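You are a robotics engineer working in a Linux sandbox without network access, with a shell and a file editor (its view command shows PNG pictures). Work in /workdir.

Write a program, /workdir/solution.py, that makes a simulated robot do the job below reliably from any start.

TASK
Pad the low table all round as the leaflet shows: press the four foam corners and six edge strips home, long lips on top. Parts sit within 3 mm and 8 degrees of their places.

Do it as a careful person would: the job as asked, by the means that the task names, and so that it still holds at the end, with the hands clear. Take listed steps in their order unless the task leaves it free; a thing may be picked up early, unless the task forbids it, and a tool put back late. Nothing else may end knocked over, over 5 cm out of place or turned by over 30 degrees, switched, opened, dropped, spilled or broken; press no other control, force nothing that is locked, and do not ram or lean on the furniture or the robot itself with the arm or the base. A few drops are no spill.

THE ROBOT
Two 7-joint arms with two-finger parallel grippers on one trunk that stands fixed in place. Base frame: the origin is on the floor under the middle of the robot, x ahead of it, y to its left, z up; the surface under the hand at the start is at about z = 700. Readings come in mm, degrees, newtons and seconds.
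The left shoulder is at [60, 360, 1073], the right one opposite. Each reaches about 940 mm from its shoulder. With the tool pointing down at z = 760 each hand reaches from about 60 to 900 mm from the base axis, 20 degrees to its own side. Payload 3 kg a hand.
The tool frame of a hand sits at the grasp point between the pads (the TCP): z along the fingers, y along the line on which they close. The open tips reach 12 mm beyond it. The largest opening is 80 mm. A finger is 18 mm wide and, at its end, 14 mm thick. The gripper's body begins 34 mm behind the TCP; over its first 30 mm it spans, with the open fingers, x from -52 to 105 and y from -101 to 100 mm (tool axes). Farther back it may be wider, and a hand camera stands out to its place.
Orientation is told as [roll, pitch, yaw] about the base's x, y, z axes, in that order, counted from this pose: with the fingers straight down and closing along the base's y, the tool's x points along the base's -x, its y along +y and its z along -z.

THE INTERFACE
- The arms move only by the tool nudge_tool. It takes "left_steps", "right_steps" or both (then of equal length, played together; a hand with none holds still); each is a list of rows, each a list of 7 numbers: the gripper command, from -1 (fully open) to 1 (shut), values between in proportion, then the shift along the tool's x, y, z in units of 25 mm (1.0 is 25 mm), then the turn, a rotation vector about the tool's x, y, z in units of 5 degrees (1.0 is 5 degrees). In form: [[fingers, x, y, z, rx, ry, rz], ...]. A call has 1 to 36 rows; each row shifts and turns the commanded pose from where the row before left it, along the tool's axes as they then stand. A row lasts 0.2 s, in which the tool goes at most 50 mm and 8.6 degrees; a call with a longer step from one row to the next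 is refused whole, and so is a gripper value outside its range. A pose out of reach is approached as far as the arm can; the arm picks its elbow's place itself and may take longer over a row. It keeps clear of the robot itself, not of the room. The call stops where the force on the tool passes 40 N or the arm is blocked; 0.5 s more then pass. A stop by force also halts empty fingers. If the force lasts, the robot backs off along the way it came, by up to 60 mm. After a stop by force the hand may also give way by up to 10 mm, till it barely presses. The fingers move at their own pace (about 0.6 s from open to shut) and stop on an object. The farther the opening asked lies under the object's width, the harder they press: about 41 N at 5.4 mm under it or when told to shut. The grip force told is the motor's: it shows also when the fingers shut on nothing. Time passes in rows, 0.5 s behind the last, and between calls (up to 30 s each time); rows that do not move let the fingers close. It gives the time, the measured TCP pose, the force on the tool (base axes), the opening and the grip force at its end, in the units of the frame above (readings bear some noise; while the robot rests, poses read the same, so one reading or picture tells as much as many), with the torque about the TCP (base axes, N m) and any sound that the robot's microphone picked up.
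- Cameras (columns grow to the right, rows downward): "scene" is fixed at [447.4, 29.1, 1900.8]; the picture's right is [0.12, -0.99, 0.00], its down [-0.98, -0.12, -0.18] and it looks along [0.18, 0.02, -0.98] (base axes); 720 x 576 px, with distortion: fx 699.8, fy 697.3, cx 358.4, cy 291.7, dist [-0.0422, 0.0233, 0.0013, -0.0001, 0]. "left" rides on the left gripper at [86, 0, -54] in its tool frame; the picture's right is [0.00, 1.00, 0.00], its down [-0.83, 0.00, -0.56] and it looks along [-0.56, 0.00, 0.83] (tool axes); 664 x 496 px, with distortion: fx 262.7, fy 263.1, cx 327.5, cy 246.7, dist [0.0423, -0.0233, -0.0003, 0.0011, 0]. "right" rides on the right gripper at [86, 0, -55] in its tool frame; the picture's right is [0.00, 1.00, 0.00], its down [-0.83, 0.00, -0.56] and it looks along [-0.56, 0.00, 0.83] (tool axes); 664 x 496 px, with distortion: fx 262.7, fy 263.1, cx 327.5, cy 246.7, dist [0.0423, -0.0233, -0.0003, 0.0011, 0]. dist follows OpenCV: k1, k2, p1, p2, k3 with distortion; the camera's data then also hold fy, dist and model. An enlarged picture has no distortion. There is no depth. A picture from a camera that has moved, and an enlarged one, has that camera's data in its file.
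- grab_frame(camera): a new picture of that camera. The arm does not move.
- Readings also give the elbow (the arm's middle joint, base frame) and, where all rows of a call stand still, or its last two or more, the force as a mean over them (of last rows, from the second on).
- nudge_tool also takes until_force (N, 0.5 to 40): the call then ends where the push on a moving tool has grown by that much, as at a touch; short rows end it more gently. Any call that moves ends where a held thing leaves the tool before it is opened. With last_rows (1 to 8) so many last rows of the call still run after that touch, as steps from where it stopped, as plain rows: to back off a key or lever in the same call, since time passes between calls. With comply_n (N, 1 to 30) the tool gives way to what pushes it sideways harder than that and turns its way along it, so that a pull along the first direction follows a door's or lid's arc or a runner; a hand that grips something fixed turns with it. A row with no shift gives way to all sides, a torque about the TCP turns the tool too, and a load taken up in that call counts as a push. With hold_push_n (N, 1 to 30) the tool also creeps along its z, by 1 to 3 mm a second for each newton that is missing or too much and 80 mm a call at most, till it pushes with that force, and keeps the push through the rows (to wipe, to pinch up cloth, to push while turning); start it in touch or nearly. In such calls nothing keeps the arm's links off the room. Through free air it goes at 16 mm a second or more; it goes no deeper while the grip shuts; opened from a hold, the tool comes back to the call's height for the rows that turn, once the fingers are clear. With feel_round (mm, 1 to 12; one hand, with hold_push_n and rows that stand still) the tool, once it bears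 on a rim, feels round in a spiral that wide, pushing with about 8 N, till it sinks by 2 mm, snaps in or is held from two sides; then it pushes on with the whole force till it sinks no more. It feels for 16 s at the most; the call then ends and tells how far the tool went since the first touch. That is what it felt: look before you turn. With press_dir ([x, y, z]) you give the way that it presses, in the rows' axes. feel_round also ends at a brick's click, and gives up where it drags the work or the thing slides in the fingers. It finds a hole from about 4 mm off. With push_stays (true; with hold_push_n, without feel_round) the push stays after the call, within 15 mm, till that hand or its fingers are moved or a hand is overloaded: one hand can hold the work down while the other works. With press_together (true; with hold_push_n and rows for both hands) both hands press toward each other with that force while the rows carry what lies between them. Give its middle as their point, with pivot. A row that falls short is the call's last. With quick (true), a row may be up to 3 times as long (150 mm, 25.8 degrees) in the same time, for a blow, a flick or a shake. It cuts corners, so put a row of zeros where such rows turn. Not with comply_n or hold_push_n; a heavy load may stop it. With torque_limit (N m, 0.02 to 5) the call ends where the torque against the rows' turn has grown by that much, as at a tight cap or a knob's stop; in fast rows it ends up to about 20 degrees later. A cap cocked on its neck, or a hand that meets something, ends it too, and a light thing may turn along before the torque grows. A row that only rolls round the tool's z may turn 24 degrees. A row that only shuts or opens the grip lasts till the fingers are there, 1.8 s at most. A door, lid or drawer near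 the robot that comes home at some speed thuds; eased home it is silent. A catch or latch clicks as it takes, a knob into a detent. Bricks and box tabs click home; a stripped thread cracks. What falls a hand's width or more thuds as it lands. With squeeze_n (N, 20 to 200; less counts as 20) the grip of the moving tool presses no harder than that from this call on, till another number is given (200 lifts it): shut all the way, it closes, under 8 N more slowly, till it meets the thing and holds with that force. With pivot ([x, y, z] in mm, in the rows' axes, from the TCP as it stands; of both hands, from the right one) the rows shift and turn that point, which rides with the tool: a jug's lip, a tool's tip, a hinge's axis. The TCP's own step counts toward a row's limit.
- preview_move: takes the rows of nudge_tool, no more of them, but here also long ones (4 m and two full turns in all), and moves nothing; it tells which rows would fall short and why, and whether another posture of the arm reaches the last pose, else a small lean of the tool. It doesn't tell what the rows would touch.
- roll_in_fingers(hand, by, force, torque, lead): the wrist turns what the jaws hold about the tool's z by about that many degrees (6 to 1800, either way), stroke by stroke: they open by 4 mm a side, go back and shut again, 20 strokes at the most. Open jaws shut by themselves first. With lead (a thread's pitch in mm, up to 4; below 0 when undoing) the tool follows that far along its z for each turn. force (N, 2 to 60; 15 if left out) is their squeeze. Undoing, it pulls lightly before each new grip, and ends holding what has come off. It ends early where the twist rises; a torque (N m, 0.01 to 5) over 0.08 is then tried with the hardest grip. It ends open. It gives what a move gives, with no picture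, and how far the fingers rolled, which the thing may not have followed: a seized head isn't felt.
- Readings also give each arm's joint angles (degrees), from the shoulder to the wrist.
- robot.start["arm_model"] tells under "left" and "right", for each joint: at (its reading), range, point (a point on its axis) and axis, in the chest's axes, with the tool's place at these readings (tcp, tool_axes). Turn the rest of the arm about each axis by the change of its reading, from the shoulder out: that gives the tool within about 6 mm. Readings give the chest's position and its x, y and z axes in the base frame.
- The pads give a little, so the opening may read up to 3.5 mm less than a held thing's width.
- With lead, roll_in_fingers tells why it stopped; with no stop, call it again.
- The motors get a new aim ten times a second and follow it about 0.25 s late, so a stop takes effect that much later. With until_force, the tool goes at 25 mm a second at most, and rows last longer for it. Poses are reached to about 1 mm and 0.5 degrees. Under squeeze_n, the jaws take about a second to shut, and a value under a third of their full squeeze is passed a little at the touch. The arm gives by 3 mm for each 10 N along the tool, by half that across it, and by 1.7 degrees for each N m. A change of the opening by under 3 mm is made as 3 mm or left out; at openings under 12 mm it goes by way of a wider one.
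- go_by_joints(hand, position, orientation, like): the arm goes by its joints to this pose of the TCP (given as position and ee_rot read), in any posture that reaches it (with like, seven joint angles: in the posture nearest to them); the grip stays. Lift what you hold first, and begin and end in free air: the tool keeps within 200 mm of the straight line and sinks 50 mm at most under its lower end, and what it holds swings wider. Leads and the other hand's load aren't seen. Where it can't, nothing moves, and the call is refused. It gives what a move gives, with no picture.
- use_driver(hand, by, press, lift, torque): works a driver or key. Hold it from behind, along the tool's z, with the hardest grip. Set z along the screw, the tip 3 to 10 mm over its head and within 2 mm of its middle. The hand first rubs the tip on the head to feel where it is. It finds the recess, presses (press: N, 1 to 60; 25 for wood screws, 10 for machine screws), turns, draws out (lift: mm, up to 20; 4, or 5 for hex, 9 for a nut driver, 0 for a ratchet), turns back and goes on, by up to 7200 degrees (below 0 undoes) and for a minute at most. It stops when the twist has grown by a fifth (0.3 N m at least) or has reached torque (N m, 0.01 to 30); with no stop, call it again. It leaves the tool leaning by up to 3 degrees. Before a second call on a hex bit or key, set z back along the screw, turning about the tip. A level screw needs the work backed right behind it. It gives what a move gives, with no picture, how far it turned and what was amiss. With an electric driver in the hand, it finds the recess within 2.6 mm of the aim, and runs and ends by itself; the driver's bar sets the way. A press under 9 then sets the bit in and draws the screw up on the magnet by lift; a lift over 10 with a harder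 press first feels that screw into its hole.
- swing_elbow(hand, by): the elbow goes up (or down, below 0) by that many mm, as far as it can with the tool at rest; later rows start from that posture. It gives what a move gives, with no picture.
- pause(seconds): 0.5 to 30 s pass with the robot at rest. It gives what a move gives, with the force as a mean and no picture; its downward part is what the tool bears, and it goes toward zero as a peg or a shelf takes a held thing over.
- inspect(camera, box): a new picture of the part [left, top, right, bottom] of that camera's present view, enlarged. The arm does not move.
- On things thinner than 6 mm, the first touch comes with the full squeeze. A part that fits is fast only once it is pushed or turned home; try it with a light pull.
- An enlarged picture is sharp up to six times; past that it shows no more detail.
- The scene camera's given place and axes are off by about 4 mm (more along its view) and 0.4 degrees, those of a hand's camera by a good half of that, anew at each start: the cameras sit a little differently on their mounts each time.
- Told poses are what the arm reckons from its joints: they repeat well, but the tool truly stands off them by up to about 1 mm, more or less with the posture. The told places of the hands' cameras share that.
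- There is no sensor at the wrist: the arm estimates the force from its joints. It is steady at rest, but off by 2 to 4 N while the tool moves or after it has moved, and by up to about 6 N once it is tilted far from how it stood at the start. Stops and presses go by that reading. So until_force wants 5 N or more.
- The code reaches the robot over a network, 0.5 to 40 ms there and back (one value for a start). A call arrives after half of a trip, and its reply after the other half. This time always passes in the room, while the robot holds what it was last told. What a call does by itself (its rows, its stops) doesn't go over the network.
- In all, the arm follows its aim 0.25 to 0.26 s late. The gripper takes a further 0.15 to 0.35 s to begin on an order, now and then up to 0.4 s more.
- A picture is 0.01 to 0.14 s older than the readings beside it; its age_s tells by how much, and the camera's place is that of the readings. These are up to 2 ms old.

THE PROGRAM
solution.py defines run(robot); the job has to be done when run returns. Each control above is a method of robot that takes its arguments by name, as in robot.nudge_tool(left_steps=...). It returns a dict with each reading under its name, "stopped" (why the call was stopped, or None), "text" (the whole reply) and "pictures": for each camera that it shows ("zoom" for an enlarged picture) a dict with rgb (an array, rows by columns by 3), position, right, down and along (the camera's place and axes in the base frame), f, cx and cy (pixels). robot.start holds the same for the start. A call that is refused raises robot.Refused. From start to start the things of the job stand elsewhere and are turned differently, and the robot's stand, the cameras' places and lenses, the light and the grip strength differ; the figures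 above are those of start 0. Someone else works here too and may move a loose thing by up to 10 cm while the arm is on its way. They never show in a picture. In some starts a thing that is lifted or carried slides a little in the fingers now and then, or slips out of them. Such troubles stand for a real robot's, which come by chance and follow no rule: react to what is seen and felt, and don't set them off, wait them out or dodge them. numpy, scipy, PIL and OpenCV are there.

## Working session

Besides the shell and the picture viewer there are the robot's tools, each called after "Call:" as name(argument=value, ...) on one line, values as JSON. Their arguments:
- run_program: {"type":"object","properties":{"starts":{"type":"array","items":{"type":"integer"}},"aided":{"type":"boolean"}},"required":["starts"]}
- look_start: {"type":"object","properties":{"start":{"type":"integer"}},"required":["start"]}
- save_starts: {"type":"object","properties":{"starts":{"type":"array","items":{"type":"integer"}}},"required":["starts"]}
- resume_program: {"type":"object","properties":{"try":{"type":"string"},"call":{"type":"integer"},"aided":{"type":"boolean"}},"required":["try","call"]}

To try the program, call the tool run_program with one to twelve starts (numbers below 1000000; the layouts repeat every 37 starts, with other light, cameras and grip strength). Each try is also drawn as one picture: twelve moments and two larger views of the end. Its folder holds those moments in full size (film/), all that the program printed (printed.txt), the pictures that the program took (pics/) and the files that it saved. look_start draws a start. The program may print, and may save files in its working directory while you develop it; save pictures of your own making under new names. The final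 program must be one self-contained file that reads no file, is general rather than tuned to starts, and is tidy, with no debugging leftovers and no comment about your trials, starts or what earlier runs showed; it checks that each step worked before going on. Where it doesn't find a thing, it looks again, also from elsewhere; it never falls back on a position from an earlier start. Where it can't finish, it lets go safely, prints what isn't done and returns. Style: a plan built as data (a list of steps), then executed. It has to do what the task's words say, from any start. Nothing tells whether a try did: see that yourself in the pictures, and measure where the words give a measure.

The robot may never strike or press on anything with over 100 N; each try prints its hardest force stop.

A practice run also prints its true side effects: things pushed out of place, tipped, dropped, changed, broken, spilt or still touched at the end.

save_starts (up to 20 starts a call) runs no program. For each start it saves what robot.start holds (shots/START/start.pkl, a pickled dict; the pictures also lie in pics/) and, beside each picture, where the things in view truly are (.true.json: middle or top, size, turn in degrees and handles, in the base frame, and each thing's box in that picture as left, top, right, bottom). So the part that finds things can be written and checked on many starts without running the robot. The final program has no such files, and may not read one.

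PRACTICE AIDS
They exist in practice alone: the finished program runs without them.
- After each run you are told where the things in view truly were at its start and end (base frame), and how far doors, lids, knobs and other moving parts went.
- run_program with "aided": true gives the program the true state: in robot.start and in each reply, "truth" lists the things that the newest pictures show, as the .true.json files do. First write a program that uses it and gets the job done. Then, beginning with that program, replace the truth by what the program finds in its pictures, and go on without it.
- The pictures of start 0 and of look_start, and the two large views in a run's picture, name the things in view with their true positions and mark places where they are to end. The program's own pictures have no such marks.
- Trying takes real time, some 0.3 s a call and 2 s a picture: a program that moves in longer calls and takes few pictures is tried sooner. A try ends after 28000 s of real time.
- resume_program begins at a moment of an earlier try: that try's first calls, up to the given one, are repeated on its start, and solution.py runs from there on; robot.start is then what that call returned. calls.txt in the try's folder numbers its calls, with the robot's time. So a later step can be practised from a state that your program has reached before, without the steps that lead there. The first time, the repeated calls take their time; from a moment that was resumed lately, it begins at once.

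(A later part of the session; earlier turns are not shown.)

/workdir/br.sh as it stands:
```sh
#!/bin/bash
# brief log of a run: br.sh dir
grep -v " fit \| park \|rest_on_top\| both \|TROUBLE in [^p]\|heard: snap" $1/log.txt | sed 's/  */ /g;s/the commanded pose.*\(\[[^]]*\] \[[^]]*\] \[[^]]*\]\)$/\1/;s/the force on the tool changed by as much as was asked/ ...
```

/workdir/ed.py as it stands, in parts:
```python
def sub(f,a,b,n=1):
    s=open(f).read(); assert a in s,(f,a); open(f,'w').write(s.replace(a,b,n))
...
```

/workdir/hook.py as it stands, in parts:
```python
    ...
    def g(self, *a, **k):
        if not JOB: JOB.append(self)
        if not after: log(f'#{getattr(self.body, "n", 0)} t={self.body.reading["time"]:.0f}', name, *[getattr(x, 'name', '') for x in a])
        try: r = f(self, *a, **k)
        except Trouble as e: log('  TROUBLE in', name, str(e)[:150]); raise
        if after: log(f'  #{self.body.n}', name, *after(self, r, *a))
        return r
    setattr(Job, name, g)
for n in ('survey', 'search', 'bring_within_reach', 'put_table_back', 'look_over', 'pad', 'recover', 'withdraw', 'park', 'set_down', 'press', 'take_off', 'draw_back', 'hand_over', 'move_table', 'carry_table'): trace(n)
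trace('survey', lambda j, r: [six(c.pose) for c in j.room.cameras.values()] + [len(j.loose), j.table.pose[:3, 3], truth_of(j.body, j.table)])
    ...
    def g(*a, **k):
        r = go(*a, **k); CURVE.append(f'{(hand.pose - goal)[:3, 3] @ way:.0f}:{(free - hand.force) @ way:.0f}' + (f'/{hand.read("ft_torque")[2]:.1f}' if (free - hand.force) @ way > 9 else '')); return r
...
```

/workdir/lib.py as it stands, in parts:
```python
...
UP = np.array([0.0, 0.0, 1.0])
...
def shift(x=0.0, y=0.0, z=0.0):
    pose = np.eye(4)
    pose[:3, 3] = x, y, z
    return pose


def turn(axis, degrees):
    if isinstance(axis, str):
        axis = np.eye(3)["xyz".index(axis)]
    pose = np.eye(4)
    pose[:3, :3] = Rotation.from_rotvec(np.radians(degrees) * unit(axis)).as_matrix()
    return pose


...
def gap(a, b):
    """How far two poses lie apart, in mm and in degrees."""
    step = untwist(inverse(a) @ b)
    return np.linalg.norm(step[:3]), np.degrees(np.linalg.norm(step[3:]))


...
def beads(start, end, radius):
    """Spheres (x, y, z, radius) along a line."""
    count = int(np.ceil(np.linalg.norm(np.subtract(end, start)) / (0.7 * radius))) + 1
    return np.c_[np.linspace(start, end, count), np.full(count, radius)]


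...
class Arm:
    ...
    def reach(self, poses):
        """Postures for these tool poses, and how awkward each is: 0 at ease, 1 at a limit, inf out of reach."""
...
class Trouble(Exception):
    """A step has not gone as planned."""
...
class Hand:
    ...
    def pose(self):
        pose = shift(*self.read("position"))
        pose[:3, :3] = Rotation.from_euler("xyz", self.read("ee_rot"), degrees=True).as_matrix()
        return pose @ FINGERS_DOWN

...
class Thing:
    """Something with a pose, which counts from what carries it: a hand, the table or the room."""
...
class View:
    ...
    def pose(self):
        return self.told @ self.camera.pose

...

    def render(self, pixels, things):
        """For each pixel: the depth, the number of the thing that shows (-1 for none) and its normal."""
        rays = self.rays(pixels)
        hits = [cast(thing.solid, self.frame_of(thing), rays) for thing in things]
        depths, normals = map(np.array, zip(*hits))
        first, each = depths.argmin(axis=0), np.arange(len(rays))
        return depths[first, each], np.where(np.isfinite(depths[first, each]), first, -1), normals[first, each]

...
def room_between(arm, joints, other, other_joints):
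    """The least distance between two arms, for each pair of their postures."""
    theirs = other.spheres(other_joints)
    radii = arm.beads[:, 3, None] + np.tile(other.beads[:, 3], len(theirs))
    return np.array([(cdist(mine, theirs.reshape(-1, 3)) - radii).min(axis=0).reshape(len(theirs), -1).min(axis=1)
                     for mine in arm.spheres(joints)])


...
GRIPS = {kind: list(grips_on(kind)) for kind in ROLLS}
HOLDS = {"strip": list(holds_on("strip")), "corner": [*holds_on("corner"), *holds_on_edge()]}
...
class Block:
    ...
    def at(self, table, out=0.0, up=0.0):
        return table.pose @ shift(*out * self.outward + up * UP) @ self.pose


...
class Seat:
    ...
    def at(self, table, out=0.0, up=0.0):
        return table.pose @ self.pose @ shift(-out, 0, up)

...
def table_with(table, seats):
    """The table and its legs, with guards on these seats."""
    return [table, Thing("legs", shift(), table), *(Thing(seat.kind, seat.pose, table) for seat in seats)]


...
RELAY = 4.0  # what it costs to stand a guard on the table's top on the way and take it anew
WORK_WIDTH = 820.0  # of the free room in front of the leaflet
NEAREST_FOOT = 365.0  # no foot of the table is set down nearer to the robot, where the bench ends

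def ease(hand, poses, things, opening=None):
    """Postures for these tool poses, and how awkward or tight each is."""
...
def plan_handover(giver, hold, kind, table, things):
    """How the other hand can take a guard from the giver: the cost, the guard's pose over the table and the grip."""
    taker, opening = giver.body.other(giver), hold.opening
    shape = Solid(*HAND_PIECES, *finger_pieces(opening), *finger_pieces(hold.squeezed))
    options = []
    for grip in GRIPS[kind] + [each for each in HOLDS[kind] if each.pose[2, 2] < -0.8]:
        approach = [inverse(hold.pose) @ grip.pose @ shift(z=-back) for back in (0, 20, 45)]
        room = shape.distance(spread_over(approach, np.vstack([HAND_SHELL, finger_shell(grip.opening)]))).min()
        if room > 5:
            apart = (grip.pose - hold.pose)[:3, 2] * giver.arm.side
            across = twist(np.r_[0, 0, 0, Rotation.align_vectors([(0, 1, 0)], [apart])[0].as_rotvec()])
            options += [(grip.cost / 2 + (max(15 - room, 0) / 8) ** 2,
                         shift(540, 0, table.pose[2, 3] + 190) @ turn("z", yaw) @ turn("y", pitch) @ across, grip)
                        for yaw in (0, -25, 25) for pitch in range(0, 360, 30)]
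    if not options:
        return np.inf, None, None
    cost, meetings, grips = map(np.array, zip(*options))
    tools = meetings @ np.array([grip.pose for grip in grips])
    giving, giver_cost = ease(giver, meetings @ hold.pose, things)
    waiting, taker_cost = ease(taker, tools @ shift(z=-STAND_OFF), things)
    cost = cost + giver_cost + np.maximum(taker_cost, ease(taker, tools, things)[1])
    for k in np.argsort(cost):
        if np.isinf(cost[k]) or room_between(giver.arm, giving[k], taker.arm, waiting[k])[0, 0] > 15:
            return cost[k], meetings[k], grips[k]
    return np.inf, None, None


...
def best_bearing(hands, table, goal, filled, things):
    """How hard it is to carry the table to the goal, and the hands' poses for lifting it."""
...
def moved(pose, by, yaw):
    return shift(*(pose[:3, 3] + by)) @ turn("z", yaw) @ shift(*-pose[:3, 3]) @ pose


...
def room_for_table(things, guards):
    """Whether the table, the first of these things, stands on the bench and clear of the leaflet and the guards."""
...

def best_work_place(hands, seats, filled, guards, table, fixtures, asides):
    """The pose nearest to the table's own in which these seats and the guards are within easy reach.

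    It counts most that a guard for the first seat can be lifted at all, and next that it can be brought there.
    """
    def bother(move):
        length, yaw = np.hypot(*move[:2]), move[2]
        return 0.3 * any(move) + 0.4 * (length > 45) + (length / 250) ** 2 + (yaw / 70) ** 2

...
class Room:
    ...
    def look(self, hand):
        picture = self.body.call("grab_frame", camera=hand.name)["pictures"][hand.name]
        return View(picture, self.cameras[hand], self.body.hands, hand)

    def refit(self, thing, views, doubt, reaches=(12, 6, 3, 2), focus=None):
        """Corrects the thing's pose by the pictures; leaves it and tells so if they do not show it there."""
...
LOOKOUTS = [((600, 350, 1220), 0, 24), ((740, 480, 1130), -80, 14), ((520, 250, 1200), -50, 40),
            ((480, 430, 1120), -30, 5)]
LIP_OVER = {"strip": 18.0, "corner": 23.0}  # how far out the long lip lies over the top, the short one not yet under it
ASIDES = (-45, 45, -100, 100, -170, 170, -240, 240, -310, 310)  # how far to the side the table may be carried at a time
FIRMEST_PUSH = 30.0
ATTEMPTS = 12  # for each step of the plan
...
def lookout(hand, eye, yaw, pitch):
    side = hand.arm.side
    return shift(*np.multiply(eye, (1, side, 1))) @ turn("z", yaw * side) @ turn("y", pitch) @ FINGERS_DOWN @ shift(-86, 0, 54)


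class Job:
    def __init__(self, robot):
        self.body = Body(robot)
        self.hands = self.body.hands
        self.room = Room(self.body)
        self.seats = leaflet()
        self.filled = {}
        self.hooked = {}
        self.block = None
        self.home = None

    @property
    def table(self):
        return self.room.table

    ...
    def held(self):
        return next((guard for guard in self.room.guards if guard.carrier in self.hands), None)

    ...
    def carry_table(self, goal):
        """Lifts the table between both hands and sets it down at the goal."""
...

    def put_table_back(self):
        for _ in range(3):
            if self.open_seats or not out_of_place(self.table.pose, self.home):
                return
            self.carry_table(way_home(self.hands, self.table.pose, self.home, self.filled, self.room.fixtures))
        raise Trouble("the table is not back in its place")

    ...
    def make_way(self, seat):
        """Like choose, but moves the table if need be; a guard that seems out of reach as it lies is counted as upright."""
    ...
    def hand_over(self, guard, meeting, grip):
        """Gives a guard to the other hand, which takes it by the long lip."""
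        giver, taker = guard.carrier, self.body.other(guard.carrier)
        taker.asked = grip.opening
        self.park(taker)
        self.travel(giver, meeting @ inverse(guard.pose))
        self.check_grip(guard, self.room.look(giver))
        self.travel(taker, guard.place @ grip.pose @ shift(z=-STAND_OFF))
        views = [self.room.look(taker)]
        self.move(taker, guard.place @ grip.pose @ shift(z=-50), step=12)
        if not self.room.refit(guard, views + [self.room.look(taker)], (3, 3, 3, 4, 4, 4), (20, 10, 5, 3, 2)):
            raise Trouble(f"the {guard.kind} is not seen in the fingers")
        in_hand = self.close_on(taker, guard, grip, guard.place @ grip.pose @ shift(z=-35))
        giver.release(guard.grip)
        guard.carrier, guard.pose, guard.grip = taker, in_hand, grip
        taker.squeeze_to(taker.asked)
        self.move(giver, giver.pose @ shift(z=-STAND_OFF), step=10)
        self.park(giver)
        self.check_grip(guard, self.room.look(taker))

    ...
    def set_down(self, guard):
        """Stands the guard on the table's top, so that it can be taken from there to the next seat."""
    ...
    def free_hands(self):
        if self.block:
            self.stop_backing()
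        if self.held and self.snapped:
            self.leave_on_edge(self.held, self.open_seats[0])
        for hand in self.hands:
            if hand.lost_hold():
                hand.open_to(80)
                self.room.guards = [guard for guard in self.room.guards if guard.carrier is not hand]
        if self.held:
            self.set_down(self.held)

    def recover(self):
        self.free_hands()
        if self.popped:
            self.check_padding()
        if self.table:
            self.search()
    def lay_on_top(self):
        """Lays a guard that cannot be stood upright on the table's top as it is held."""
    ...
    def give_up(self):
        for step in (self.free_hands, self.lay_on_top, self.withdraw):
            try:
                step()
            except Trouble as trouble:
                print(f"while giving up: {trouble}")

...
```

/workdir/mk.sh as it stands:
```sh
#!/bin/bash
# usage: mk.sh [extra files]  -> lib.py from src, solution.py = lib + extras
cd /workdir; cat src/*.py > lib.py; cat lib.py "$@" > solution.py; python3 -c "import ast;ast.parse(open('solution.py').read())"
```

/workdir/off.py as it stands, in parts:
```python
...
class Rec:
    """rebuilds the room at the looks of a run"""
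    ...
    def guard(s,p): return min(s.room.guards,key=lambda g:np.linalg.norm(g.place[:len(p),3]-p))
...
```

```bash
cd /workdir; cat src/c_body.py src/f_routes.py; sed -n 1,136p src/b_arms.py
```

```text
# ---------------------------------------------------------------- moving

class Trouble(Exception):
    """A step has not gone as planned."""


def between(a, b, share):
    """The pose that lies this share of the straight way from a to b."""
    return a @ twist(share * untwist(inverse(a) @ b))


def divide(poses, step, degrees):
    """The way through the poses, after the first one, cut into short pieces."""
    way = []
    for a, b in zip(poses, poses[1:]):
        length, angle = gap(a, b)
        count = int(max(1, np.ceil(length / step), np.ceil(angle / degrees)))
        way += [between(a, b, (k + 1) / count) for k in range(count)]
    return way


def raised(pose, by):
    return shift(z=by) @ pose


class Body:
    """The robot's controls and its newest readings."""

    def __init__(self, robot):
        self.robot = robot
        self.reading = robot.start
        self.snaps = 0  # how many more guards have been heard to snap on than to pop off, since it was last accounted for
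        self.last_stop = None
        self.hands = [Hand(self, "left"), Hand(self, "right")]

    def call(self, control, **arguments):
        try:
            self.reading = {**self.reading, **getattr(self.robot, control)(**arguments)}
        except self.robot.Refused as refusal:
            raise Trouble(f"{control} was refused: {refusal}") from refusal
        heard = " ".join(line for line in self.reading["text"].splitlines() if line.startswith("heard"))
        self.snaps += heard.count("snap") - heard.count("pop")
        self.last_stop = self.reading["stopped"] or self.last_stop
        return self.reading

    def play(self, ways, **options):
        """Takes the hands along equally long ways; tells whether they got to the end."""
        rows = {f"{hand.name}_steps": hand.rows(way) for hand, way in ways.items()}
        for first in range(0, max(map(len, rows.values())), 36):
            piece = {name: steps[first:first + 36] for name, steps in rows.items()}
            if self.call("nudge_tool", **piece, **options)["stopped"]:
                return False
        return True

    def wait(self, seconds):
        self.call("pause", seconds=seconds)

    def other(self, hand):
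        return self.hands[hand is self.hands[0]]


class Hand:
    def __init__(self, body, name):
        self.body, self.name = body, name
        self.arm = Arm(body.reading, name)
        self.asked = float(np.clip(self.opening, 0, 80))
        self.squeezing = False

    def read(self, what):
        return np.array(self.body.reading[f"{self.name}_{what}"], float)

    @property
    def pose(self):
        pose = shift(*self.read("position"))
        pose[:3, :3] = Rotation.from_euler("xyz", self.read("ee_rot"), degrees=True).as_matrix()
        return pose @ FINGERS_DOWN

    @property
    def joints(self):
        return np.radians(self.read("joint angles"))

    @property
    def force(self):
        return self.read("ft_force")

    @property
    def opening(self):
        return float(self.read("opening"))

    def rows(self, way):
        steps = [untwist(inverse(a) @ b) for a, b in zip([self.pose] + way, way)]
        return [[1 - self.asked / 40, *map(float, s[:3] / 25), *map(float, np.degrees(s[3:]) / 5)] for s in steps]

    def lost_hold(self):
        """Whether squeezing fingers feel nothing; squashed foam lets the force flicker, so it is read more than once."""
        for _ in range(3):
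            if not self.squeezing or self.read("gripper_force") > 0.9:
                return False
            self.body.wait(0.5)
        return True

    def follow(self, way, **options):
        """Goes along the way, and on after a stop for a load that has only stirred in the fingers."""
        for _ in range(5):
            if self.body.play({self: way}, **options):
                return True
            if "left the tool" not in self.body.last_stop or self.lost_hold():
                break
            reached = int(np.argmin([sum(gap(self.pose, pose)) for pose in way]))
            way = divide([self.pose, way[reached]], 20, 6) + way[reached + 1:]
        return False

    def go(self, *poses, step=30, **options):
        return self.follow(divide([self.pose, *poses], step, 8), **options)

    def settle(self, pose, **options):
        """Takes out the last millimetre that the arm's joints leave."""
        for _ in range(4):
            length, angle = gap(self.pose, pose)
            if length < 0.4 and angle < 0.4 or not self.go(between(self.pose, pose, 0.8), **options):
                break

    def give_way(self, free):
        """Yields until the force is about that of the free hand, so that nothing jumps when it is let go."""
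        for _ in range(7):
            if np.linalg.norm(self.force - free) < 4.5:
                break
            self.go(shift(*0.25 * (self.force - free)) @ self.pose, step=2)

    def go_by_joints(self, pose, joints):
        angles = Rotation.from_matrix((pose @ inverse(FINGERS_DOWN))[:3, :3]).as_euler("xyz", degrees=True)
        return not self.body.call("go_by_joints", hand=self.name, position=pose[:3, 3].tolist(),
                                  orientation=angles.tolist(), like=np.degrees(joints).tolist())["stopped"]

    def open_to(self, width):
        self.asked, self.squeezing = float(np.clip(width, 0, 80)), False
        self.body.play({self: [self.pose]}, squeeze_n=20)

    def ease_to(self, width):
        """Opens the fingers bit by bit, since squashed foam jumps out of quick fingers."""
        while self.asked < width:
            self.open_to(self.asked + 3.2)

    def release(self, grip, wider=0):
        if self.squeezing and self.opening < grip.width - 3:
            self.ease_to(grip.width + 2)
        self.open_to(grip.opening + wider)

    def squeeze_to(self, width):
        """Shuts the fingers and waits until the foam has given way."""
        self.open_to(width)
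        self.squeezing = True
        for _ in range(6):
            before = self.opening
            self.body.wait(0.5)
            if abs(self.opening - before) < 0.3 and self.opening < width + 4:
                break


# ---------------------------------------------------------------- keeping clear

def spread_over(poses, points):
    """The points of a frame at each of its poses."""
    poses = np.asarray(poses).reshape(-1, 4, 4)
    return np.einsum("nij,pj->npi", poses[:, :3, :3], points) + poses[:, None, :3, 3]


def apply_each(poses, point):
    return spread_over(poses, [point])[:, 0]


def room_for(points, things, radii=0.0):
    """For each row of points, the least distance to any of the things."""
    room = np.full(len(points), 1e3)
    for thing in things:
        room = np.minimum(room, (thing.solid.distance(apply(inverse(thing.place), points)) - radii).min(axis=1))
    return room


def room_for_arm(arm, poses, joints, things):
    """The least distance of the gripper's body and of the arm's links from the things."""
    links = arm.beads[:, 3] > 45
    return np.minimum(room_for(spread_over(poses, HAND_SHELL), things),
                      room_for(arm.spheres(joints)[:, links], things, arm.beads[links, 3]))


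def room_between(arm, joints, other, other_joints):
    """The least distance between two arms, for each pair of their postures."""
    theirs = other.spheres(other_joints)
    radii = arm.beads[:, 3, None] + np.tile(other.beads[:, 3], len(theirs))
    return np.array([(cdist(mine, theirs.reshape(-1, 3)) - radii).min(axis=0).reshape(len(theirs), -1).min(axis=1)
                     for mine in arm.spheres(joints)])


def swing(start, goal, long_way):
    """Poses from start to goal, turning about the upright either way round."""
    first, last = heading(start[:3, 1]), heading(goal[:3, 1])
    yaw = wrap(last - first)
    yaw -= 360 * np.sign(yaw) * long_way
    unturned = shift(*goal[:3, 3]) @ turn("z", -yaw) @ shift(*-goal[:3, 3]) @ goal
    length, angle = gap(start, unturned)
    count = int(np.ceil(max(length / 40, (abs(yaw) + angle) / 8, 1)))
    way = [between(start, unturned, (k + 1) / count) for k in range(count)]
    for k, pose in enumerate(way):
        pose[:3, :3] = turn("z", yaw * (k + 1) / count)[:3, :3] @ pose[:3, :3]
    return way


def follow(arm, way, joints):
    """The postures along a way, or None where the arm cannot follow it."""
    postures = []
    for pose in way:
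        joints, there = arm.solve(pose, joints, rounds=6, elbow_up=0)
        if not there[0] or arm.slack(joints)[0] < 3:
            return None
        postures.append(joints[0])
    return np.array(postures)


def routes(arm, start, goal, cruise, middle):
    """Ways up from the start, across and down to the goal, the best first; they come in from the middle if one is given."""
    side = arm.points[0] * (1, 0.9, 1) + (430, 0, 0)
    options = [(0, "inward", 130), (0, "inward", 80)] * (middle is not None)
    options += [(0, None, 0), (-40, None, 0), (90, None, 0), (0, "aside", 0), (200, None, 0), (120, "aside", 0)]
    for (extra, detour, by), long_way in itertools.product(options, (False, True)):
        up, over = (raised(pose, max(cruise + extra - pose[2, 3], 0)) for pose in (start, goal))
        across = swing(up, over, long_way)
        if detour == "aside":
            via = across[len(across) // 2]
            via = shift(*(side - via[:3, 3]) * (1, 1, 0)) @ via
            across = swing(up, via, False) + swing(via, over, False)
        elif detour == "inward":
            inward = (middle - over[:3, 3]) * (1, 1, 0)
            via = shift(*inward * min(1, by / (np.linalg.norm(inward) + 1))) @ over
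            across = swing(up, via, long_way) + divide([via, over], 20, 8)
        yield divide([start, up], 35, 8) + across + divide([over, goal], 35, 8)


def plan_route(hand, goal, cruise, things):
    """A way to the goal that keeps the arm and its load off the things and the other arm, or None.

    A load goes over the table, the first of the things, where it would not fall far.
    """
    other = hand.body.other(hand)
    held = [thing for thing in things if thing.carrier is hand]
    others = [thing for thing in things if thing.carrier is not hand]
    load = np.vstack([finger_shell(hand.asked)] + [apply(thing.pose, thing.solid.points) for thing in held])
    for way in routes(hand.arm, hand.pose, goal, cruise, things[0].pose[:3, 3] if held else None):
        poses = [hand.pose] + way
        joints = follow(hand.arm, poses, hand.joints)
        if joints is not None:
            rooms = (room_between(hand.arm, joints, other.arm, other.joints)[:, 0],
                     room_for_arm(hand.arm, poses, joints, others), room_for(spread_over(poses, load), others))
            if all(room.min() > min(20, room[0] - 4, room[-1] - 4) for room in rooms) and rooms[0][-1] > 8:
                return way
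    return None


# ---------------------------------------------------------------- the arms and what they may hit

FINGERTIP = 12.0


def box_points(low, high, spacing):
    """Points spread over the faces of a box."""
    axes = [np.linspace(a, b, int(np.ceil((b - a) / spacing)) + 1) for a, b in zip(low, high)]
    grid = np.array(list(itertools.product(*axes)))
    return grid[(np.isclose(grid, low) | np.isclose(grid, high)).any(axis=1)]


def beads(start, end, radius):
    """Spheres (x, y, z, radius) along a line."""
    count = int(np.ceil(np.linalg.norm(np.subtract(end, start)) / (0.7 * radius))) + 1
    return np.c_[np.linspace(start, end, count), np.full(count, radius)]


def finger_pieces(opening):
    """Points on the boxes that make up both fingers, in the tool frame."""
    half = opening / 2
    finger = [box_points((-9, half, -6), (9, half + 14, FINGERTIP), 9),
              box_points((-10, half + 8, -34), (10, half + 26, -20), 10)]
    return finger + [piece * (1, -1, 1) for piece in finger]


def finger_shell(opening):
    return np.vstack(finger_pieces(opening))


# Points on the boxes that make up the gripper's body and its camera, in the tool frame.
HAND_PIECES = [box_points((-14, -102, -60), (14, 102, -34), 15), box_points((-31, -102, -100), (31, 102, -60), 21),
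               box_points((-52, -16, -100), (-31, 16, -50), 17), box_points((68, -16, -76), (105, 16, -34), 15),
               box_points((31, -10, -115), (70, 10, -65), 20)]
HAND_SHELL = np.vstack(HAND_PIECES)
HAND_BEADS = np.vstack([beads((0, -76, -67), (0, 76, -67), 40), beads((-30, 0, -75), (-30, 0, -76), 30),
                        beads((86, 0, -54), (45, 0, -100), 27), beads((0, -18, -12), (0, 18, -12), 28),
                        beads((0, 0, -125), (0, 0, -255), 52)])


class Arm:
    """Kinematics and a bead model of one arm; the methods take many postures at once."""

    def __init__(self, start, name):
        model = start["arm_model"][name]
        chest = shift(*start["chest position"])
        chest[:3, :3] = np.array(start["chest axes"]).T
        self.side = 1 if name == "left" else -1
        self.zero = np.radians(model["at"])
        self.low, self.high = np.radians(model["range"]).T
        self.points = apply(chest, model["point"])
        self.axes = unit(np.array(model["axis"]) @ chest[:3, :3].T)
        self.tool = shift(*model["tcp"])
        self.tool[:3, :3] = Rotation.from_matrix(np.array(model["tool_axes"]).T).as_matrix()
        self.tool = chest @ self.tool
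        self.links, self.beads = self.make_beads()

    def make_beads(self):
        shoulder, _, upper, elbow, wrist, _, _ = self.points
        forearm = unit(self.axes[4] * np.sign(self.axes[4] @ (wrist - elbow)))
        inward = -self.side * self.axes[5]
        flange = apply(self.tool, (0, 0, -207))
        grip = turn("z", 45 * self.side)
        handle = beads(apply(grip, (40, 0, -125)), apply(grip, (75, 0, -125)), 30)
        hand = np.vstack([HAND_BEADS, handle])
        groups = [(2, beads(shoulder, upper, 68)),
                  (3, beads(elbow - 50 * self.axes[3], elbow + 50 * self.axes[3], 66)),
                  (4, beads(wrist - 340 * forearm, wrist - 210 * forearm, 62)),
                  (4, beads(wrist - 190 * forearm + 45 * inward, wrist - 60 * forearm + 88 * inward, 40)),
                  (4, beads(wrist + 75 * inward, wrist + 10 * inward, 56)),
                  (5, beads(wrist, flange, 56)),
                  (6, np.c_[apply(self.tool, hand[:, :3]), hand[:, 3]])]
        return np.concatenate([[link] * len(group) for link, group in groups]), np.vstack([g for _, g in groups])

    def frames(self, joints):
        """How each link has moved from the model's posture."""
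        turned = np.atleast_2d(joints) - self.zero
        steps = np.zeros(turned.shape + (4, 4))
        rotations = Rotation.from_rotvec((turned[..., None] * self.axes).reshape(-1, 3)).as_matrix()
        steps[..., :3, :3] = rotations.reshape(turned.shape + (3, 3))
        steps[..., :3, 3] = self.points - np.einsum("njab,jb->nja", steps[..., :3, :3], self.points)
        steps[..., 3, 3] = 1
        for joint in range(1, 7):
            steps[:, joint] = steps[:, joint - 1] @ steps[:, joint]
        return steps

    def spheres(self, joints):
        frames = self.frames(joints)[:, self.links]
        return np.einsum("nbij,bj->nbi", frames[..., :3, :3], self.beads[:, :3]) + frames[..., :3, 3]

    def solve(self, poses, joints, rounds=25, elbow_up=1.0):
        """Postures near the given ones for these tool poses, and whether they get there."""
        poses = np.asarray(poses).reshape(-1, 4, 4)
        joints = np.array(np.broadcast_to(joints, (len(poses), 7)))
        for _ in range(rounds):
            frames = self.frames(joints)
            tools = frames[:, 6] @ self.tool
            spin = Rotation.from_matrix(poses[:, :3, :3] @ tools[:, :3, :3].transpose(0, 2, 1)).as_rotvec()
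            error = np.c_[(poses[:, :3, 3] - tools[:, :3, 3]) / 300, spin]
            axes = np.einsum("njab,jb->nja", frames[..., :3, :3], self.axes)
            points = np.einsum("njab,jb->nja", frames[..., :3, :3], self.points) + frames[..., :3, 3]
            columns = np.concatenate([np.cross(axes, tools[:, None, :3, 3] - points) / 300, axes], axis=2)
            jacobian = columns.transpose(0, 2, 1)
            back = columns @ np.linalg.inv(jacobian @ columns + 1e-3 * np.eye(6))
            pull = 0.2 * self.comfort(joints, elbow_up)
            step = pull + np.einsum("nij,nj->ni", back, error - np.einsum("nij,nj->ni", jacobian, pull))
            step /= np.maximum(1, np.abs(step).max(axis=1, keepdims=True) / 0.4)
            joints = np.clip(joints + step, self.low, self.high)
        return joints, np.linalg.norm(error, axis=1) < 0.008

    def reach(self, poses):
        """Postures for these tool poses, and how awkward each is: 0 at ease, 1 at a limit, inf out of reach."""
        poses = np.asarray(poses).reshape(-1, 4, 4)
        joints = np.tile(np.radians([0, 30, 0, 105, 0, 45, -45.0]), (len(poses), 1))
        way = poses[:, :3, 3] - self.points[0]
        joints[:, 0] = np.arctan2(way[:, 1], way[:, 0]) * self.axes[0, 2]
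        frames = self.frames(joints)[:, 6]
        spin = poses[:, :3, :3] @ (frames @ self.tool)[:, :3, :3].transpose(0, 2, 1)
        joints[:, 6] += np.einsum("ni,ni->n", Rotation.from_matrix(spin).as_rotvec(), frames[:, :3, :3] @ self.axes[6])
        joints, there = self.solve(poses, np.clip(joints, self.low, self.high))
        stretch = (80 - np.degrees(joints[:, 3])) / 45
        strain = np.maximum.reduce([stretch, (35 - self.slack(joints)) / 27, np.zeros(len(poses))]) ** 2
        return joints, np.where(there & (strain <= 1), strain, np.inf)

    def comfort(self, joints, elbow_up):
        """The way in which the arm would like its joints to go: elbow up, away from the stops."""
        margin = np.radians(15)
        pull = np.maximum(self.low + margin - joints, 0) - np.maximum(joints - self.high + margin, 0)
        pull[:, 2] -= elbow_up * joints[:, 2]
        return 2 * pull

    def slack(self, joints):
        """The least room that any joint has left, in degrees."""
        return np.degrees(np.minimum(joints - self.low, self.high - joints).min(axis=-1))
```

```bash
cd /workdir; cat t86.py; cat t87.py; cat off.py; cat ed.py; ls runs | tail -30
```

```text
from off import *
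np.set_printoptions(precision=2, suppress=True, linewidth=220)
start = pickle.load(open('shots/439/start.pkl','rb'))
b = Body(FakeRobot(start)); H = {h.name: h for h in b.hands}; room = Room(b)
mount = {n: inverse(h.pose) @ View(start['pictures'][n], Camera(), b.hands, h).told for n, h in H.items()}
P = lambda f: load(f'runs/057_start439/pics/{f}.png')
for n, f in (('left', '003_left'), ('right', '004_right')): View(P(f), room.cameras[H[n]], b.hands, H[n]).learn_cast()
vs = [View(P(f), room.cameras[H[f[4:]]], b.hands, H[f[4:]]) for f in ('587_right', '590_left', '592_left')]
tool = vs[0].told @ inverse(mount['right']); R = H['right']; j = R.arm.reach(tool)[0][0]
room.table = Thing('table', shift(535, 139, 847) @ turn('z', 16))
best = []
for k, grip in enumerate(HOLDS['corner']):
    if grip.pose[2, 2] < 0.6 or grip.width < 60: continue
    g = Thing('corner', inverse(grip.pose), R, grip)
    for v in vs:
        v.tools[R] = tool; v.widths[R] = grip.squeezed + 4
        if v.owner is not R: v.tools[H['left']] = v.told @ inverse(mount['left']); v.beads = np.c_[R.arm.spheres(j)[0], R.arm.beads[:, 3]]
    room.guards = [g]
    s = fit({g: (3, 3, 3, 6, 6, 6)}, vs[:1], room.things, (20, 10, 5, 3, 2)); p = g.pose
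    t = fit({g: (3, 3, 3, 4, 4, 4)}, vs[1:], room.things, (20, 10, 5, 3, 2))
    best.append((s[0] - 0.01 * max(gap(p, inverse(grip.pose))), s, t, k, p, g.pose))
best.sort(key=lambda e: -e[0])
for e in best[:6]: print(e[1:4])
_, _, _, k, p, q = best[0]; g = Thing('corner', p, R, HOLDS['corner'][k]); room.guards = [g]
ims = [overlay(v, room.things, 2, robot=True, box=(180, 120, 480, 480)) for v in vs]
sheet(ims, 'o1.png', cols=3, scale=0.8)
from off import *
np.set_printoptions(precision=2, suppress=True, linewidth=220)
R = Rec('runs/058_start427'); R.at(754); hand = R.H['right']; g = R.guard([976, -279]); print(g.pose[:3, 3], g.pose[:3, 0], R.room.fixtures[0].pose[:3, 3])
things = [t for t in R.room.things if t is not g]
for y in (-279, -100):
  for pitch in (35, 45, 55, 62):
    poses = [shift(x, y, 760) @ turn('z', heading(np.array([x - 60, y + 360, 0]))) @ turn('y', -pitch) @ turn('z', yaw) @ FINGERS_DOWN for yaw in (0, 180) for x in (960, 980, 1000, 1015, 1030)]
    print(y, pitch, poses[0][:3, 2], ease(hand, poses, [floor_under(g)])[1], ease(hand, poses, things + [floor_under(g)], 0)[1])
"""offline helpers"""
import json
import glob, pickle
from lib import *
from tools import sheet, load
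exec(open('dev.py').read())
class FakeRobot:
    def __init__(s, start): s.start = start
def views_of(run, start=36):
    S = pickle.load(open(f'{run}/shots.pkl', 'rb'))
    files = [f for f in sorted(glob.glob(f'{run}/pics/*.png')) if 'zoom' not in f][3:]
    b = Body(FakeRobot(pickle.load(open(f'shots/{start}/start.pkl', 'rb'))))
    cams = {n: Camera() for n in ('left', 'right', 'scene')}
    for s, f in zip(S, files):
        b.reading = s['reading']; owner = {h.name: h for h in b.hands}.get(s['cam'])
        s['view'] = View(load(f), cams[s['cam']], b.hands, owner); s['hand'] = owner
    return S, b, cams
def overlay(view, things, scale=2, robot=False, box=None):
    im = cv2.resize(np.clip(view.rgb[:, :, ::-1] * 1.3, 0, 255).astype('u1'), None, fx=scale, fy=scale, interpolation=cv2.INTER_CUBIC)
    if robot:
        g = np.mgrid[0:view.size[1], 0:view.size[0]][::-1].reshape(2, -1).T
        m = np.isfinite(view.robot_depth(view.rays(g))).reshape(view.size[::-1]).astype('u1')
        cv2.drawContours(im, [c * scale for c in cv2.findContours(m, cv2.RETR_LIST, cv2.CHAIN_APPROX_NONE)[0]], -1, (255, 255, 0), 1)
    for t in things:
        if not t.colour: continue
        pts, across = view.outline(t, things)
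        if not len(pts): continue
        px = view.pixels(apply(view.frame_of(t), pts)); off, found = view.find_edges(px, across, t.colour, 3)
        for p, o, f in zip(px, off, found):
            cv2.circle(im, tuple(((p + .5) * scale * 16 - 8).astype(int)), 20, (0, 255, 0) if f and abs(o) < 1.2 else (0, 160, 255) if f else (0, 0, 255), -1, cv2.LINE_AA, 4)
    if box: im = im[box[1] * scale:box[3] * scale, box[0] * scale:box[2] * scale]
    return im
def show6(p): 
    t = untwist(p); return np.r_[t[:3], np.degrees(t[3:])]
def layout(s):
    T={}
    for f in glob.glob(f'shots/{s}/pics/*.true.json'):
        for t in json.load(open(f))['things']: T[(t['name'],tuple(t['centre']))]=t
    T=list(T.values()); tt=near(T,'table',[600,0])
    st=np.array([t['centre'] for t in T if 'strip' in t['name']]); x0=st[:,0].min(); yl=st[:,1].max()
    G=[Thing('strip',shift(x0+72*k,y,732)) for k in range(3) for y in (yl,yl-670)]
    G+=[Thing('corner',shift(x0-94,yl+dy,732)@turn('z',135)) for dy in (-60,34,-621,-719)]
    return Thing('table',true_table(tt)),G,Body(FakeRobot(pickle.load(open(f'shots/{s}/start.pkl','rb'))))
class Rec:
    """rebuilds the room at the looks of a run"""
    def __init__(s, run):
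        s.run=run; s.R={r['n']:r for r in pickle.load(open(f'{run}/rec.pkl','rb'))}
        s.b=Body(FakeRobot(next(iter(s.R.values()))['reading'])); s.room=Room(s.b); s.H={h.name:h for h in s.b.hands}
        s.F=dict(zip(s.R,sorted([f for f in glob.glob(f'{run}/pics/*.png') if 'zoom' not in f and not f.split('/')[-1].startswith('000')],key=lambda f:int(f.split('/')[-1].split('_')[0]))[-len(s.R):]))
    def view(s,n):
        r=s.R[n]; s.b.reading=r['reading']; h=s.H[r['hand']]
        for k,(p,c) in r['cams'].items(): s.room.cameras[s.H[k]].pose,s.room.cameras[s.H[k]].cast=p,c
        v=View(load(s.F[n]),s.room.cameras[h],s.b.hands,h); v.n=n; return v
    def at(s,n):
        v=s.view(n); T=s.R[n]['things']; room=s.room
        room.table=Thing('table',T[0][1]) if T else None
        room.guards=[Thing(k,p,{'table':room.table,**s.H}.get(c),w and (Grip(*(w+(w[1]+14,))[:3],0) if isinstance(w,tuple) else Grip(inverse(p),w,0))) for k,p,c,w in T[2:] if k!='leaflet']; room.fixtures=[Thing(k,p) for k,p,c,w in T[2:] if k=='leaflet']
        return v
    def guard(s,p): return min(s.room.guards,key=lambda g:np.linalg.norm(g.place[:len(p),3]-p))
    def held(s): return [g for g in s.room.guards if isinstance(g.carrier,Hand)][0]
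def pinkish(v): return np.uint8(np.dstack([v.colours['pink']*0,v.colours['yellow'],v.colours['pink']])*255)
def sub(f,a,b,n=1):
    s=open(f).read(); assert a in s,(f,a); open(f,'w').write(s.replace(a,b,n))
def cut(f,a,b,new):
    s=open(f).read(); i=s.index(a); j=s.index(b,i) if b else len(s); open(f,'w').write(s[:i]+new+s[j:])
A,B,C,D,E,EE,F,G,H,I,J=['src/'+n+'.py' for n in 'a_geometry b_arms c_body d_things e_sight ee_search f_routes g_grips h_choices i_room j_job'.split()]
053_start126
053_start128
054_start300
054_start303
054_start306
054_start309
054_start312
054_start315
054_start318
054_start321
054_start324
054_start327
054_start330
054_start333
056_start321
057_start409
057_start412
057_start415
057_start418
057_start421
057_start424
057_start427
057_start430
057_start433
057_start436
057_start439
057_start442
058_start427
058_start430
058_start439
```

```bash
cd /workdir; cat > p1.py <<'EOF'
from ed import *
# hand-over: deep holds first, over the table's middle
sub(H, '''    options = []
    for grip in GRIPS[kind] + [each for each in HOLDS[kind] if each.pose[2, 2] < -0.8]:''',
'''    places = {0: shift(*table.pose[:3, 3] + 190 * UP), 1.5: shift(540, 0, table.pose[2, 3] + 190)}
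    options = []
    for grip in GRIPS[kind] + [each for each in HOLDS[kind] if each.pose[2, 2] < -0.8]:''')
sub(H, '''            options += [(grip.cost / 2 + (max(15 - room, 0) / 8) ** 2,
                         shift(540, 0, table.pose[2, 3] + 190) @ turn("z", yaw) @ turn("y", pitch) @ across, grip)
                        for yaw in (0, -25, 25) for pitch in range(0, 360, 30)]''',
'''            price = grip.cost / 2 + (max(15 - room, 0) / 8) ** 2 + SHALLOW * (grip in GRIPS[kind])
            options += [(price + beside, place @ turn("z", yaw) @ turn("y", pitch) @ across, grip)
                        for beside, place in places.items() for yaw in (0, -25, 25) for pitch in range(0, 360, 30)]''')
sub(H, '''WORK_WIDTH =''', '''SHALLOW = 2.0  # what it costs to take a guard that the other hand squashes with the fingertips alone
WORK_WIDTH =''')
sub(E, '''    def render(self, pixels, things):''', '''    def see_past(self, point):
        """Keeps the other hand's coarse beads from hiding what it holds at this point."""
        self.beads = self.beads[np.linalg.norm(self.beads[:, :3] - point, axis=1) > self.beads[:, 3] + 25]

    def render(self, pixels, things):''')
sub(J, '''        if not self.room.refit(guard, views + [self.room.look(taker)], (3, 3, 3, 4, 4, 4), (20, 10, 5, 3, 2)):''',
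'''        views.append(self.room.look(taker))
        for view in views:
            view.see_past(guard.place[:3, 3])
        if not self.room.refit(guard, views, (3, 3, 3, 4, 4, 4), (20, 10, 5, 3, 2)):''')
# way out
sub(J, '''        if self.held:
            self.set_down(self.held)

    def recover''', '''        try:
            if self.held:
                self.set_down(self.held)
        except Trouble as trouble:
            print(f"freeing the hands: {trouble}")
            self.lay_on_top()

    def recover''')
sub(J, "for step in (self.free_hands, self.lay_on_top, self.withdraw):", "for step in (self.free_hands, self.withdraw):")
# near lookout and uncovering
sub(J, "((480, 430, 1120), -30, 5)]", "((480, 430, 1120), -30, 5), ((290, 210, 1030), -15, 0)]")
sub(H, '''def best_work_place(''', '''def place_to_uncover(hands, table, searched, filled, guards, fixtures):
    """A pose for the table that lies well away from those in which it may have hidden a guard."""
    def bother(goal):
        away = min(gap(goal, pose)[0] for pose in searched)
        return best_bearing(hands, table, goal, filled, fixtures)[0] - min(away, 260) / 80

    goals = [moved(table, (x, y, 0), 0) for x, y in itertools.product((0, 60, -60, 120), ASIDES)]
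    return min((goal for goal in goals if room_for_table(table_with(Thing("table", goal), filled) + fixtures, guards)),
               default=table, key=bother)


def best_work_place(''')
sub(J, "ASIDES = (-45, 45, -100, 100, -170, 170, -240, 240, -310, 310)  # how far to the side the table may be carried at a time\n", "")
sub(H, "NEAREST_FOOT =", "ASIDES = (-45, 45, -100, 100, -170, 170, -240, 240, -310, 310)  # how far to the side the table may be carried at a time\nNEAREST_FOOT =")
sub(J, '''    def put_table_back(self):''', '''    def look_for_more(self, kind):
        """Searches if no guard of this kind is left, and at last also the place where the table stands."""
        for step in (self.search, self.uncover, self.search):
            if not any(guard.kind == kind for guard in self.loose):
                step()

    def uncover(self):
        self.searched.append(self.table.pose)
        if len(self.searched) > 3:
            raise Trouble("a guard is nowhere to be seen")
        self.carry_table(place_to_uncover(self.hands, self.table.pose, self.searched, self.filled, self.loose,
                                          self.room.fixtures))

    def put_table_back(self):''')
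sub(J, '''        self.home = None
''', '''        self.home = None
        self.searched = []  # where the table stood when a guard was not to be found
''')
sub(J, '''        for _ in range(5):
            choice = self.make_way(seat)''', '''        self.look_for_more(seat.kind)
        for _ in range(5):
            choice = self.make_way(seat)''')
EOF
python3 p1.py && ./mk.sh hook.py && sed -i "s/'move_table', 'carry_table'): trace(n)/'move_table', 'carry_table', 'uncover', 'lay_on_top'): trace(n)/" hook.py
cat > t88.py <<'EOF'
from off import *
import time
np.set_printoptions(precision=2, suppress=True, linewidth=220)
R = Rec('runs/058_start439')
ks = sorted(R.R)
for n in (1259, 1319, 1382, 1443):
    k = min(x for x in ks if x >= n - 3)
    for k in [x for x in ks if n - 3 <= x <= n + 14][:1]:
        R.at(k); g = R.held(); others = [t for t in R.room.things if t is not g]
        t0 = time.time(); c, m, grip = plan_handover(g.carrier, g.grip, g.kind, R.room.table, others)
        print(n, k, g.kind, g.carrier.name, R.room.table.pose[:3, 3], c, m[:3, 3], grip in GRIPS[g.kind], grip.pose[:3, 3], grip.pose[:3, 2], 'giver', g.grip.pose[:3, 3], g.grip.pose[:3, 2], g.grip.width, time.time() - t0)
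from lib import lookout
for h in R.b.hands:
    print([ease(h, [lookout(h, *p)], R.room.things, 80)[1] for p in LOOKOUTS], np.degrees(h.arm.reach(lookout(h, *LOOKOUTS[-1]))[0]))
L, Rr = R.b.hands
print(room_between(L.arm, L.arm.reach(lookout(L, *LOOKOUTS[-1]))[0], Rr.arm, Rr.arm.reach(lookout(Rr, *LOOKOUTS[-1]))[0]))
EOF
python3 t88.py; W=170 ./br.sh runs/058_start439 | sed -n '/#12[45]/,$p' | head -70
```

```text
1259 1263 strip left [548.67 140.53 849.11] 0.06440056905029987 [ 548.67  140.53 1039.11] False [  0. -48.   7.] [ 0.  0. -1.] giver [ 9.28 48.    3.16] [-0.67 -0.71 -0.22] 34.2920253381816 3.968632698059082
1319 1322 strip right [548.9  140.21 849.07] 0.0 [ 548.9   140.21 1039.07] False [  0. -48.   7.] [ 0.  0. -1.] giver [ 0.01 48.   -0.08] [-1.   -0.   -0.07] 34.44176498167738 2.673734426498413
1382 1385 strip left [548.81 140.54 849.37] 1.1262074664689863 [ 548.81  140.54 1039.37] False [-5.75  0.   14.21] [ 0.41 -0.26 -0.88] giver [  0.01 -48.    -0.08] [-1.   -0.   -0.07] 34.44176498167738 0.700993537902832
1443 1446 strip right [548.76 140.47 848.84] 1.1262074664689863 [ 548.76  140.47 1038.84] False [-5.75  0.   14.21] [ 0.41  0.26 -0.88] giver [ 0.01 48.   -0.08] [-1.    0.   -0.07] 34.44176498167738 0.7352166175842285
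[array([0.04]), array([0.]), array([0.]), array([0.]), array([0.62])] [[ 28.81 -25.66  -0.   160.2   -0.    45.45  13.81]]
[array([0.04]), array([0.]), array([0.]), array([0.]), array([0.62])] [[ 28.86 -25.62   0.   160.18  -0.    45.44  13.86]]
[[148.66]]
 #1242 examine False err [-5.5 -5. 2.1] dyaw -0.3 tilt 86.1/176 0.59 0.62 0.6 0.67 0.61 0.6 0.57 0.63 0.72 0.62
 #1242 choose left [541. 353.3 726.3] grip 344 RELAY
 #1247 examine True err [ 0. -1.9 1.5] dyaw -0.3 tilt 86.6/176 0.81 0.72 0.73 0.68 0.82 0.78 0.78 0.69 0.79 0.77
 #1257 close_on short [-0.3 -0.3 -0.1] [0.2 1.6 4.4]
#1259 t=1957 set_down 
#1259 t=1957 hand_over 
 #1275 ['heard: thud'] [0.2, 0.0, 3.1] [3.8, -0.3, 2.6]
 #1276 close_on short [ 0. 0. -0.4] [ 3.7 -0.4 2.7]
 #1277 stopped in row 1 (right hand): the held thing left the tool; [0.1, -0.1, 3.1] [3.7, -0.3, 2.7] [ 551.1 -32. 1005.8]
 TROUBLE in pad the strip is not in the fingers
#1291 t=2010 recover
#1295 t=2015 search
#1299 t=2025 pad the other strip second long side
 #1299 choose left [ 503.1 -147.4 719.2] grip 12 
 #1304 examine False err [ 3.7 -0.2 -0.3] dyaw -0.7 tilt 86.6/172 0.72 0.72 0.75 0.74 0.92 0.75 0.86 0.81 0.61 0.89
 #1304 choose right [ 498.2 -144.8 728.6] grip 329 RELAY
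 #1310 examine True err [ 3.6 -0.9 0.7] dyaw -0.5 tilt 86.1/172 0.89 0.89 0.87 0.91 0.97 0.82 0.83 0.81 0.8 0.86
 #1317 close_on short [0.1 0. 0. ] [ 0. -1.3 0.5]
#1319 t=2082 set_down 
#1319 t=2082 hand_over 
 #1336 close_on short [0. 0. 0.1] [1. 1.8 3.6]
 #1338 stopped in row 1 (left hand): the held thing left the tool; [1.1, 2.0, 2.2] [3.4, -1.7, 2.5] [ 509.5 6.3 1073. ]
 TROUBLE in pad the strip is not in the fingers
#1351 t=2129 recover
#1355 t=2133 search
#1359 t=2140 pad the other strip second long side
 #1359 choose left [448.1 -8. 870.7] grip 12 
 #1364 examine False err [-1.1 3. 0.2] dyaw 0.1 tilt 88.4/167 0.69 0.58 0.56 0.51 0.71 0.9 0.92 0.76 0.83 0.7
 #1364 choose left [446.2 -6.7 869.5] grip 299 RELAY
 #1369 examine True err [-2.2 4. 0.7] dyaw -0.3 tilt 88.8/167 0.59 0.64 0.6 0.61 0.95 0.69 0.82 0.8 0.58 0.8
 #1380 close_on short [-0.5 -0. -0. ] [-0.4 1.2 1.9]
#1382 t=2187 set_down 
#1382 t=2187 hand_over 
 #1399 close_on short [ 0.1 -0.1 -0.3] [ 3.7 -4.3 2.7]
 #1400 stopped in row 1 (right hand): the held thing left the tool; [0.1, 1.4, 3.5] [5.1, -2.2, 2.9] [ 544.4 -12.6 1045.4]
 #1402 ['heard: thud'] [-0.5, 1.6, 2.7] [5.1, -2.2, 2.8]
 TROUBLE in pad the strip is not in the fingers
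#1414 t=2241 recover
#1418 t=2245 search
#1422 t=2253 pad the other strip second long side
 #1422 choose right [ 640. -109.9 729.7] grip 10 RELAY
 #1427 examine False err [4.8 1.3 2.1] dyaw 0.1 tilt 87.4/176 0.84 0.84 0.78 0.82 0.79 0.95 0.82 0.9 0.87 0.8
 #1427 choose right [ 640.2 -109.8 736.9] grip 328 RELAY
 #1432 examine True err [5.2 1.9 1.8] dyaw 0.1 tilt 87.4/176 0.83 0.84 0.84 0.83 0.95 0.8 0.89 0.81 0.81 0.85
 #1441 close_on short [0.3 0. 0. ] [-1. -1.2 0.6]
#1443 t=2299 set_down 
#1443 t=2299 hand_over 
 #1457 close_on short [-0.1 -0. 0.1] [1.6 1.2 3.7]
 #1473 stopped in row 10 (left hand): touch; [] [-0.6, 0.3, 2.9] [0.1, 0.5, 0.5]
 #1482 choose left [547.6 139.9 871.8] grip 12 
 #1487 examine True err [ 0.1 -1.4 2.5] dyaw 0.1 tilt 3.2/87 0.98 0.78 0.9 0.9 0.74 0.76 0.54 0.42 0.8 0.74
 #1496 close_on short [ 0. -0. -0.] [-0.1 2.7 4. ]
 #1502 take_places block 2 err [0.6 1.4 2.6] dyaw 0.1 tilt 3.4/3
 #1525 line_up aside 0.0
 #1533 stopped in row 7 (left hand): touch; [] [-0.4, 0.8, 4.2] [1.2, -1.6, 1.0]
 #1560 push_home True past 5.18 F -5.07 [-1.7 4.8 3. ] hold [ 2.2 -10.5 2.2] curve -12:-1 -12:1 -11:2 -9:2 -8:4 -7:7 -5:6 -4:7 -4:8 -3:10/0.2 -1:12/0.1 -1:13/0.1 0:15/0.1
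 #1560 push_on aside 0.0
#1572 t=2466 put_table_back
#1572 t=2466 carry_table 
 #1582 lower [0.6 0.5 3.9] [ 2.6 -1.8 0.8] [723. 310.6 821.3] [666.7 36.9 815.5]
#1590 t=2508 look_over
#1590 t=2508 pad the other strip second long side
#1590 t=2508 put_table_back
 #1594 check_padding open [] hooked 0
#1594 t=2518 withdraw
 #1596 by joints [-10.4 -5.2 -5.2 123.3 -0.3 61.9 -80.1] 2526.0
```

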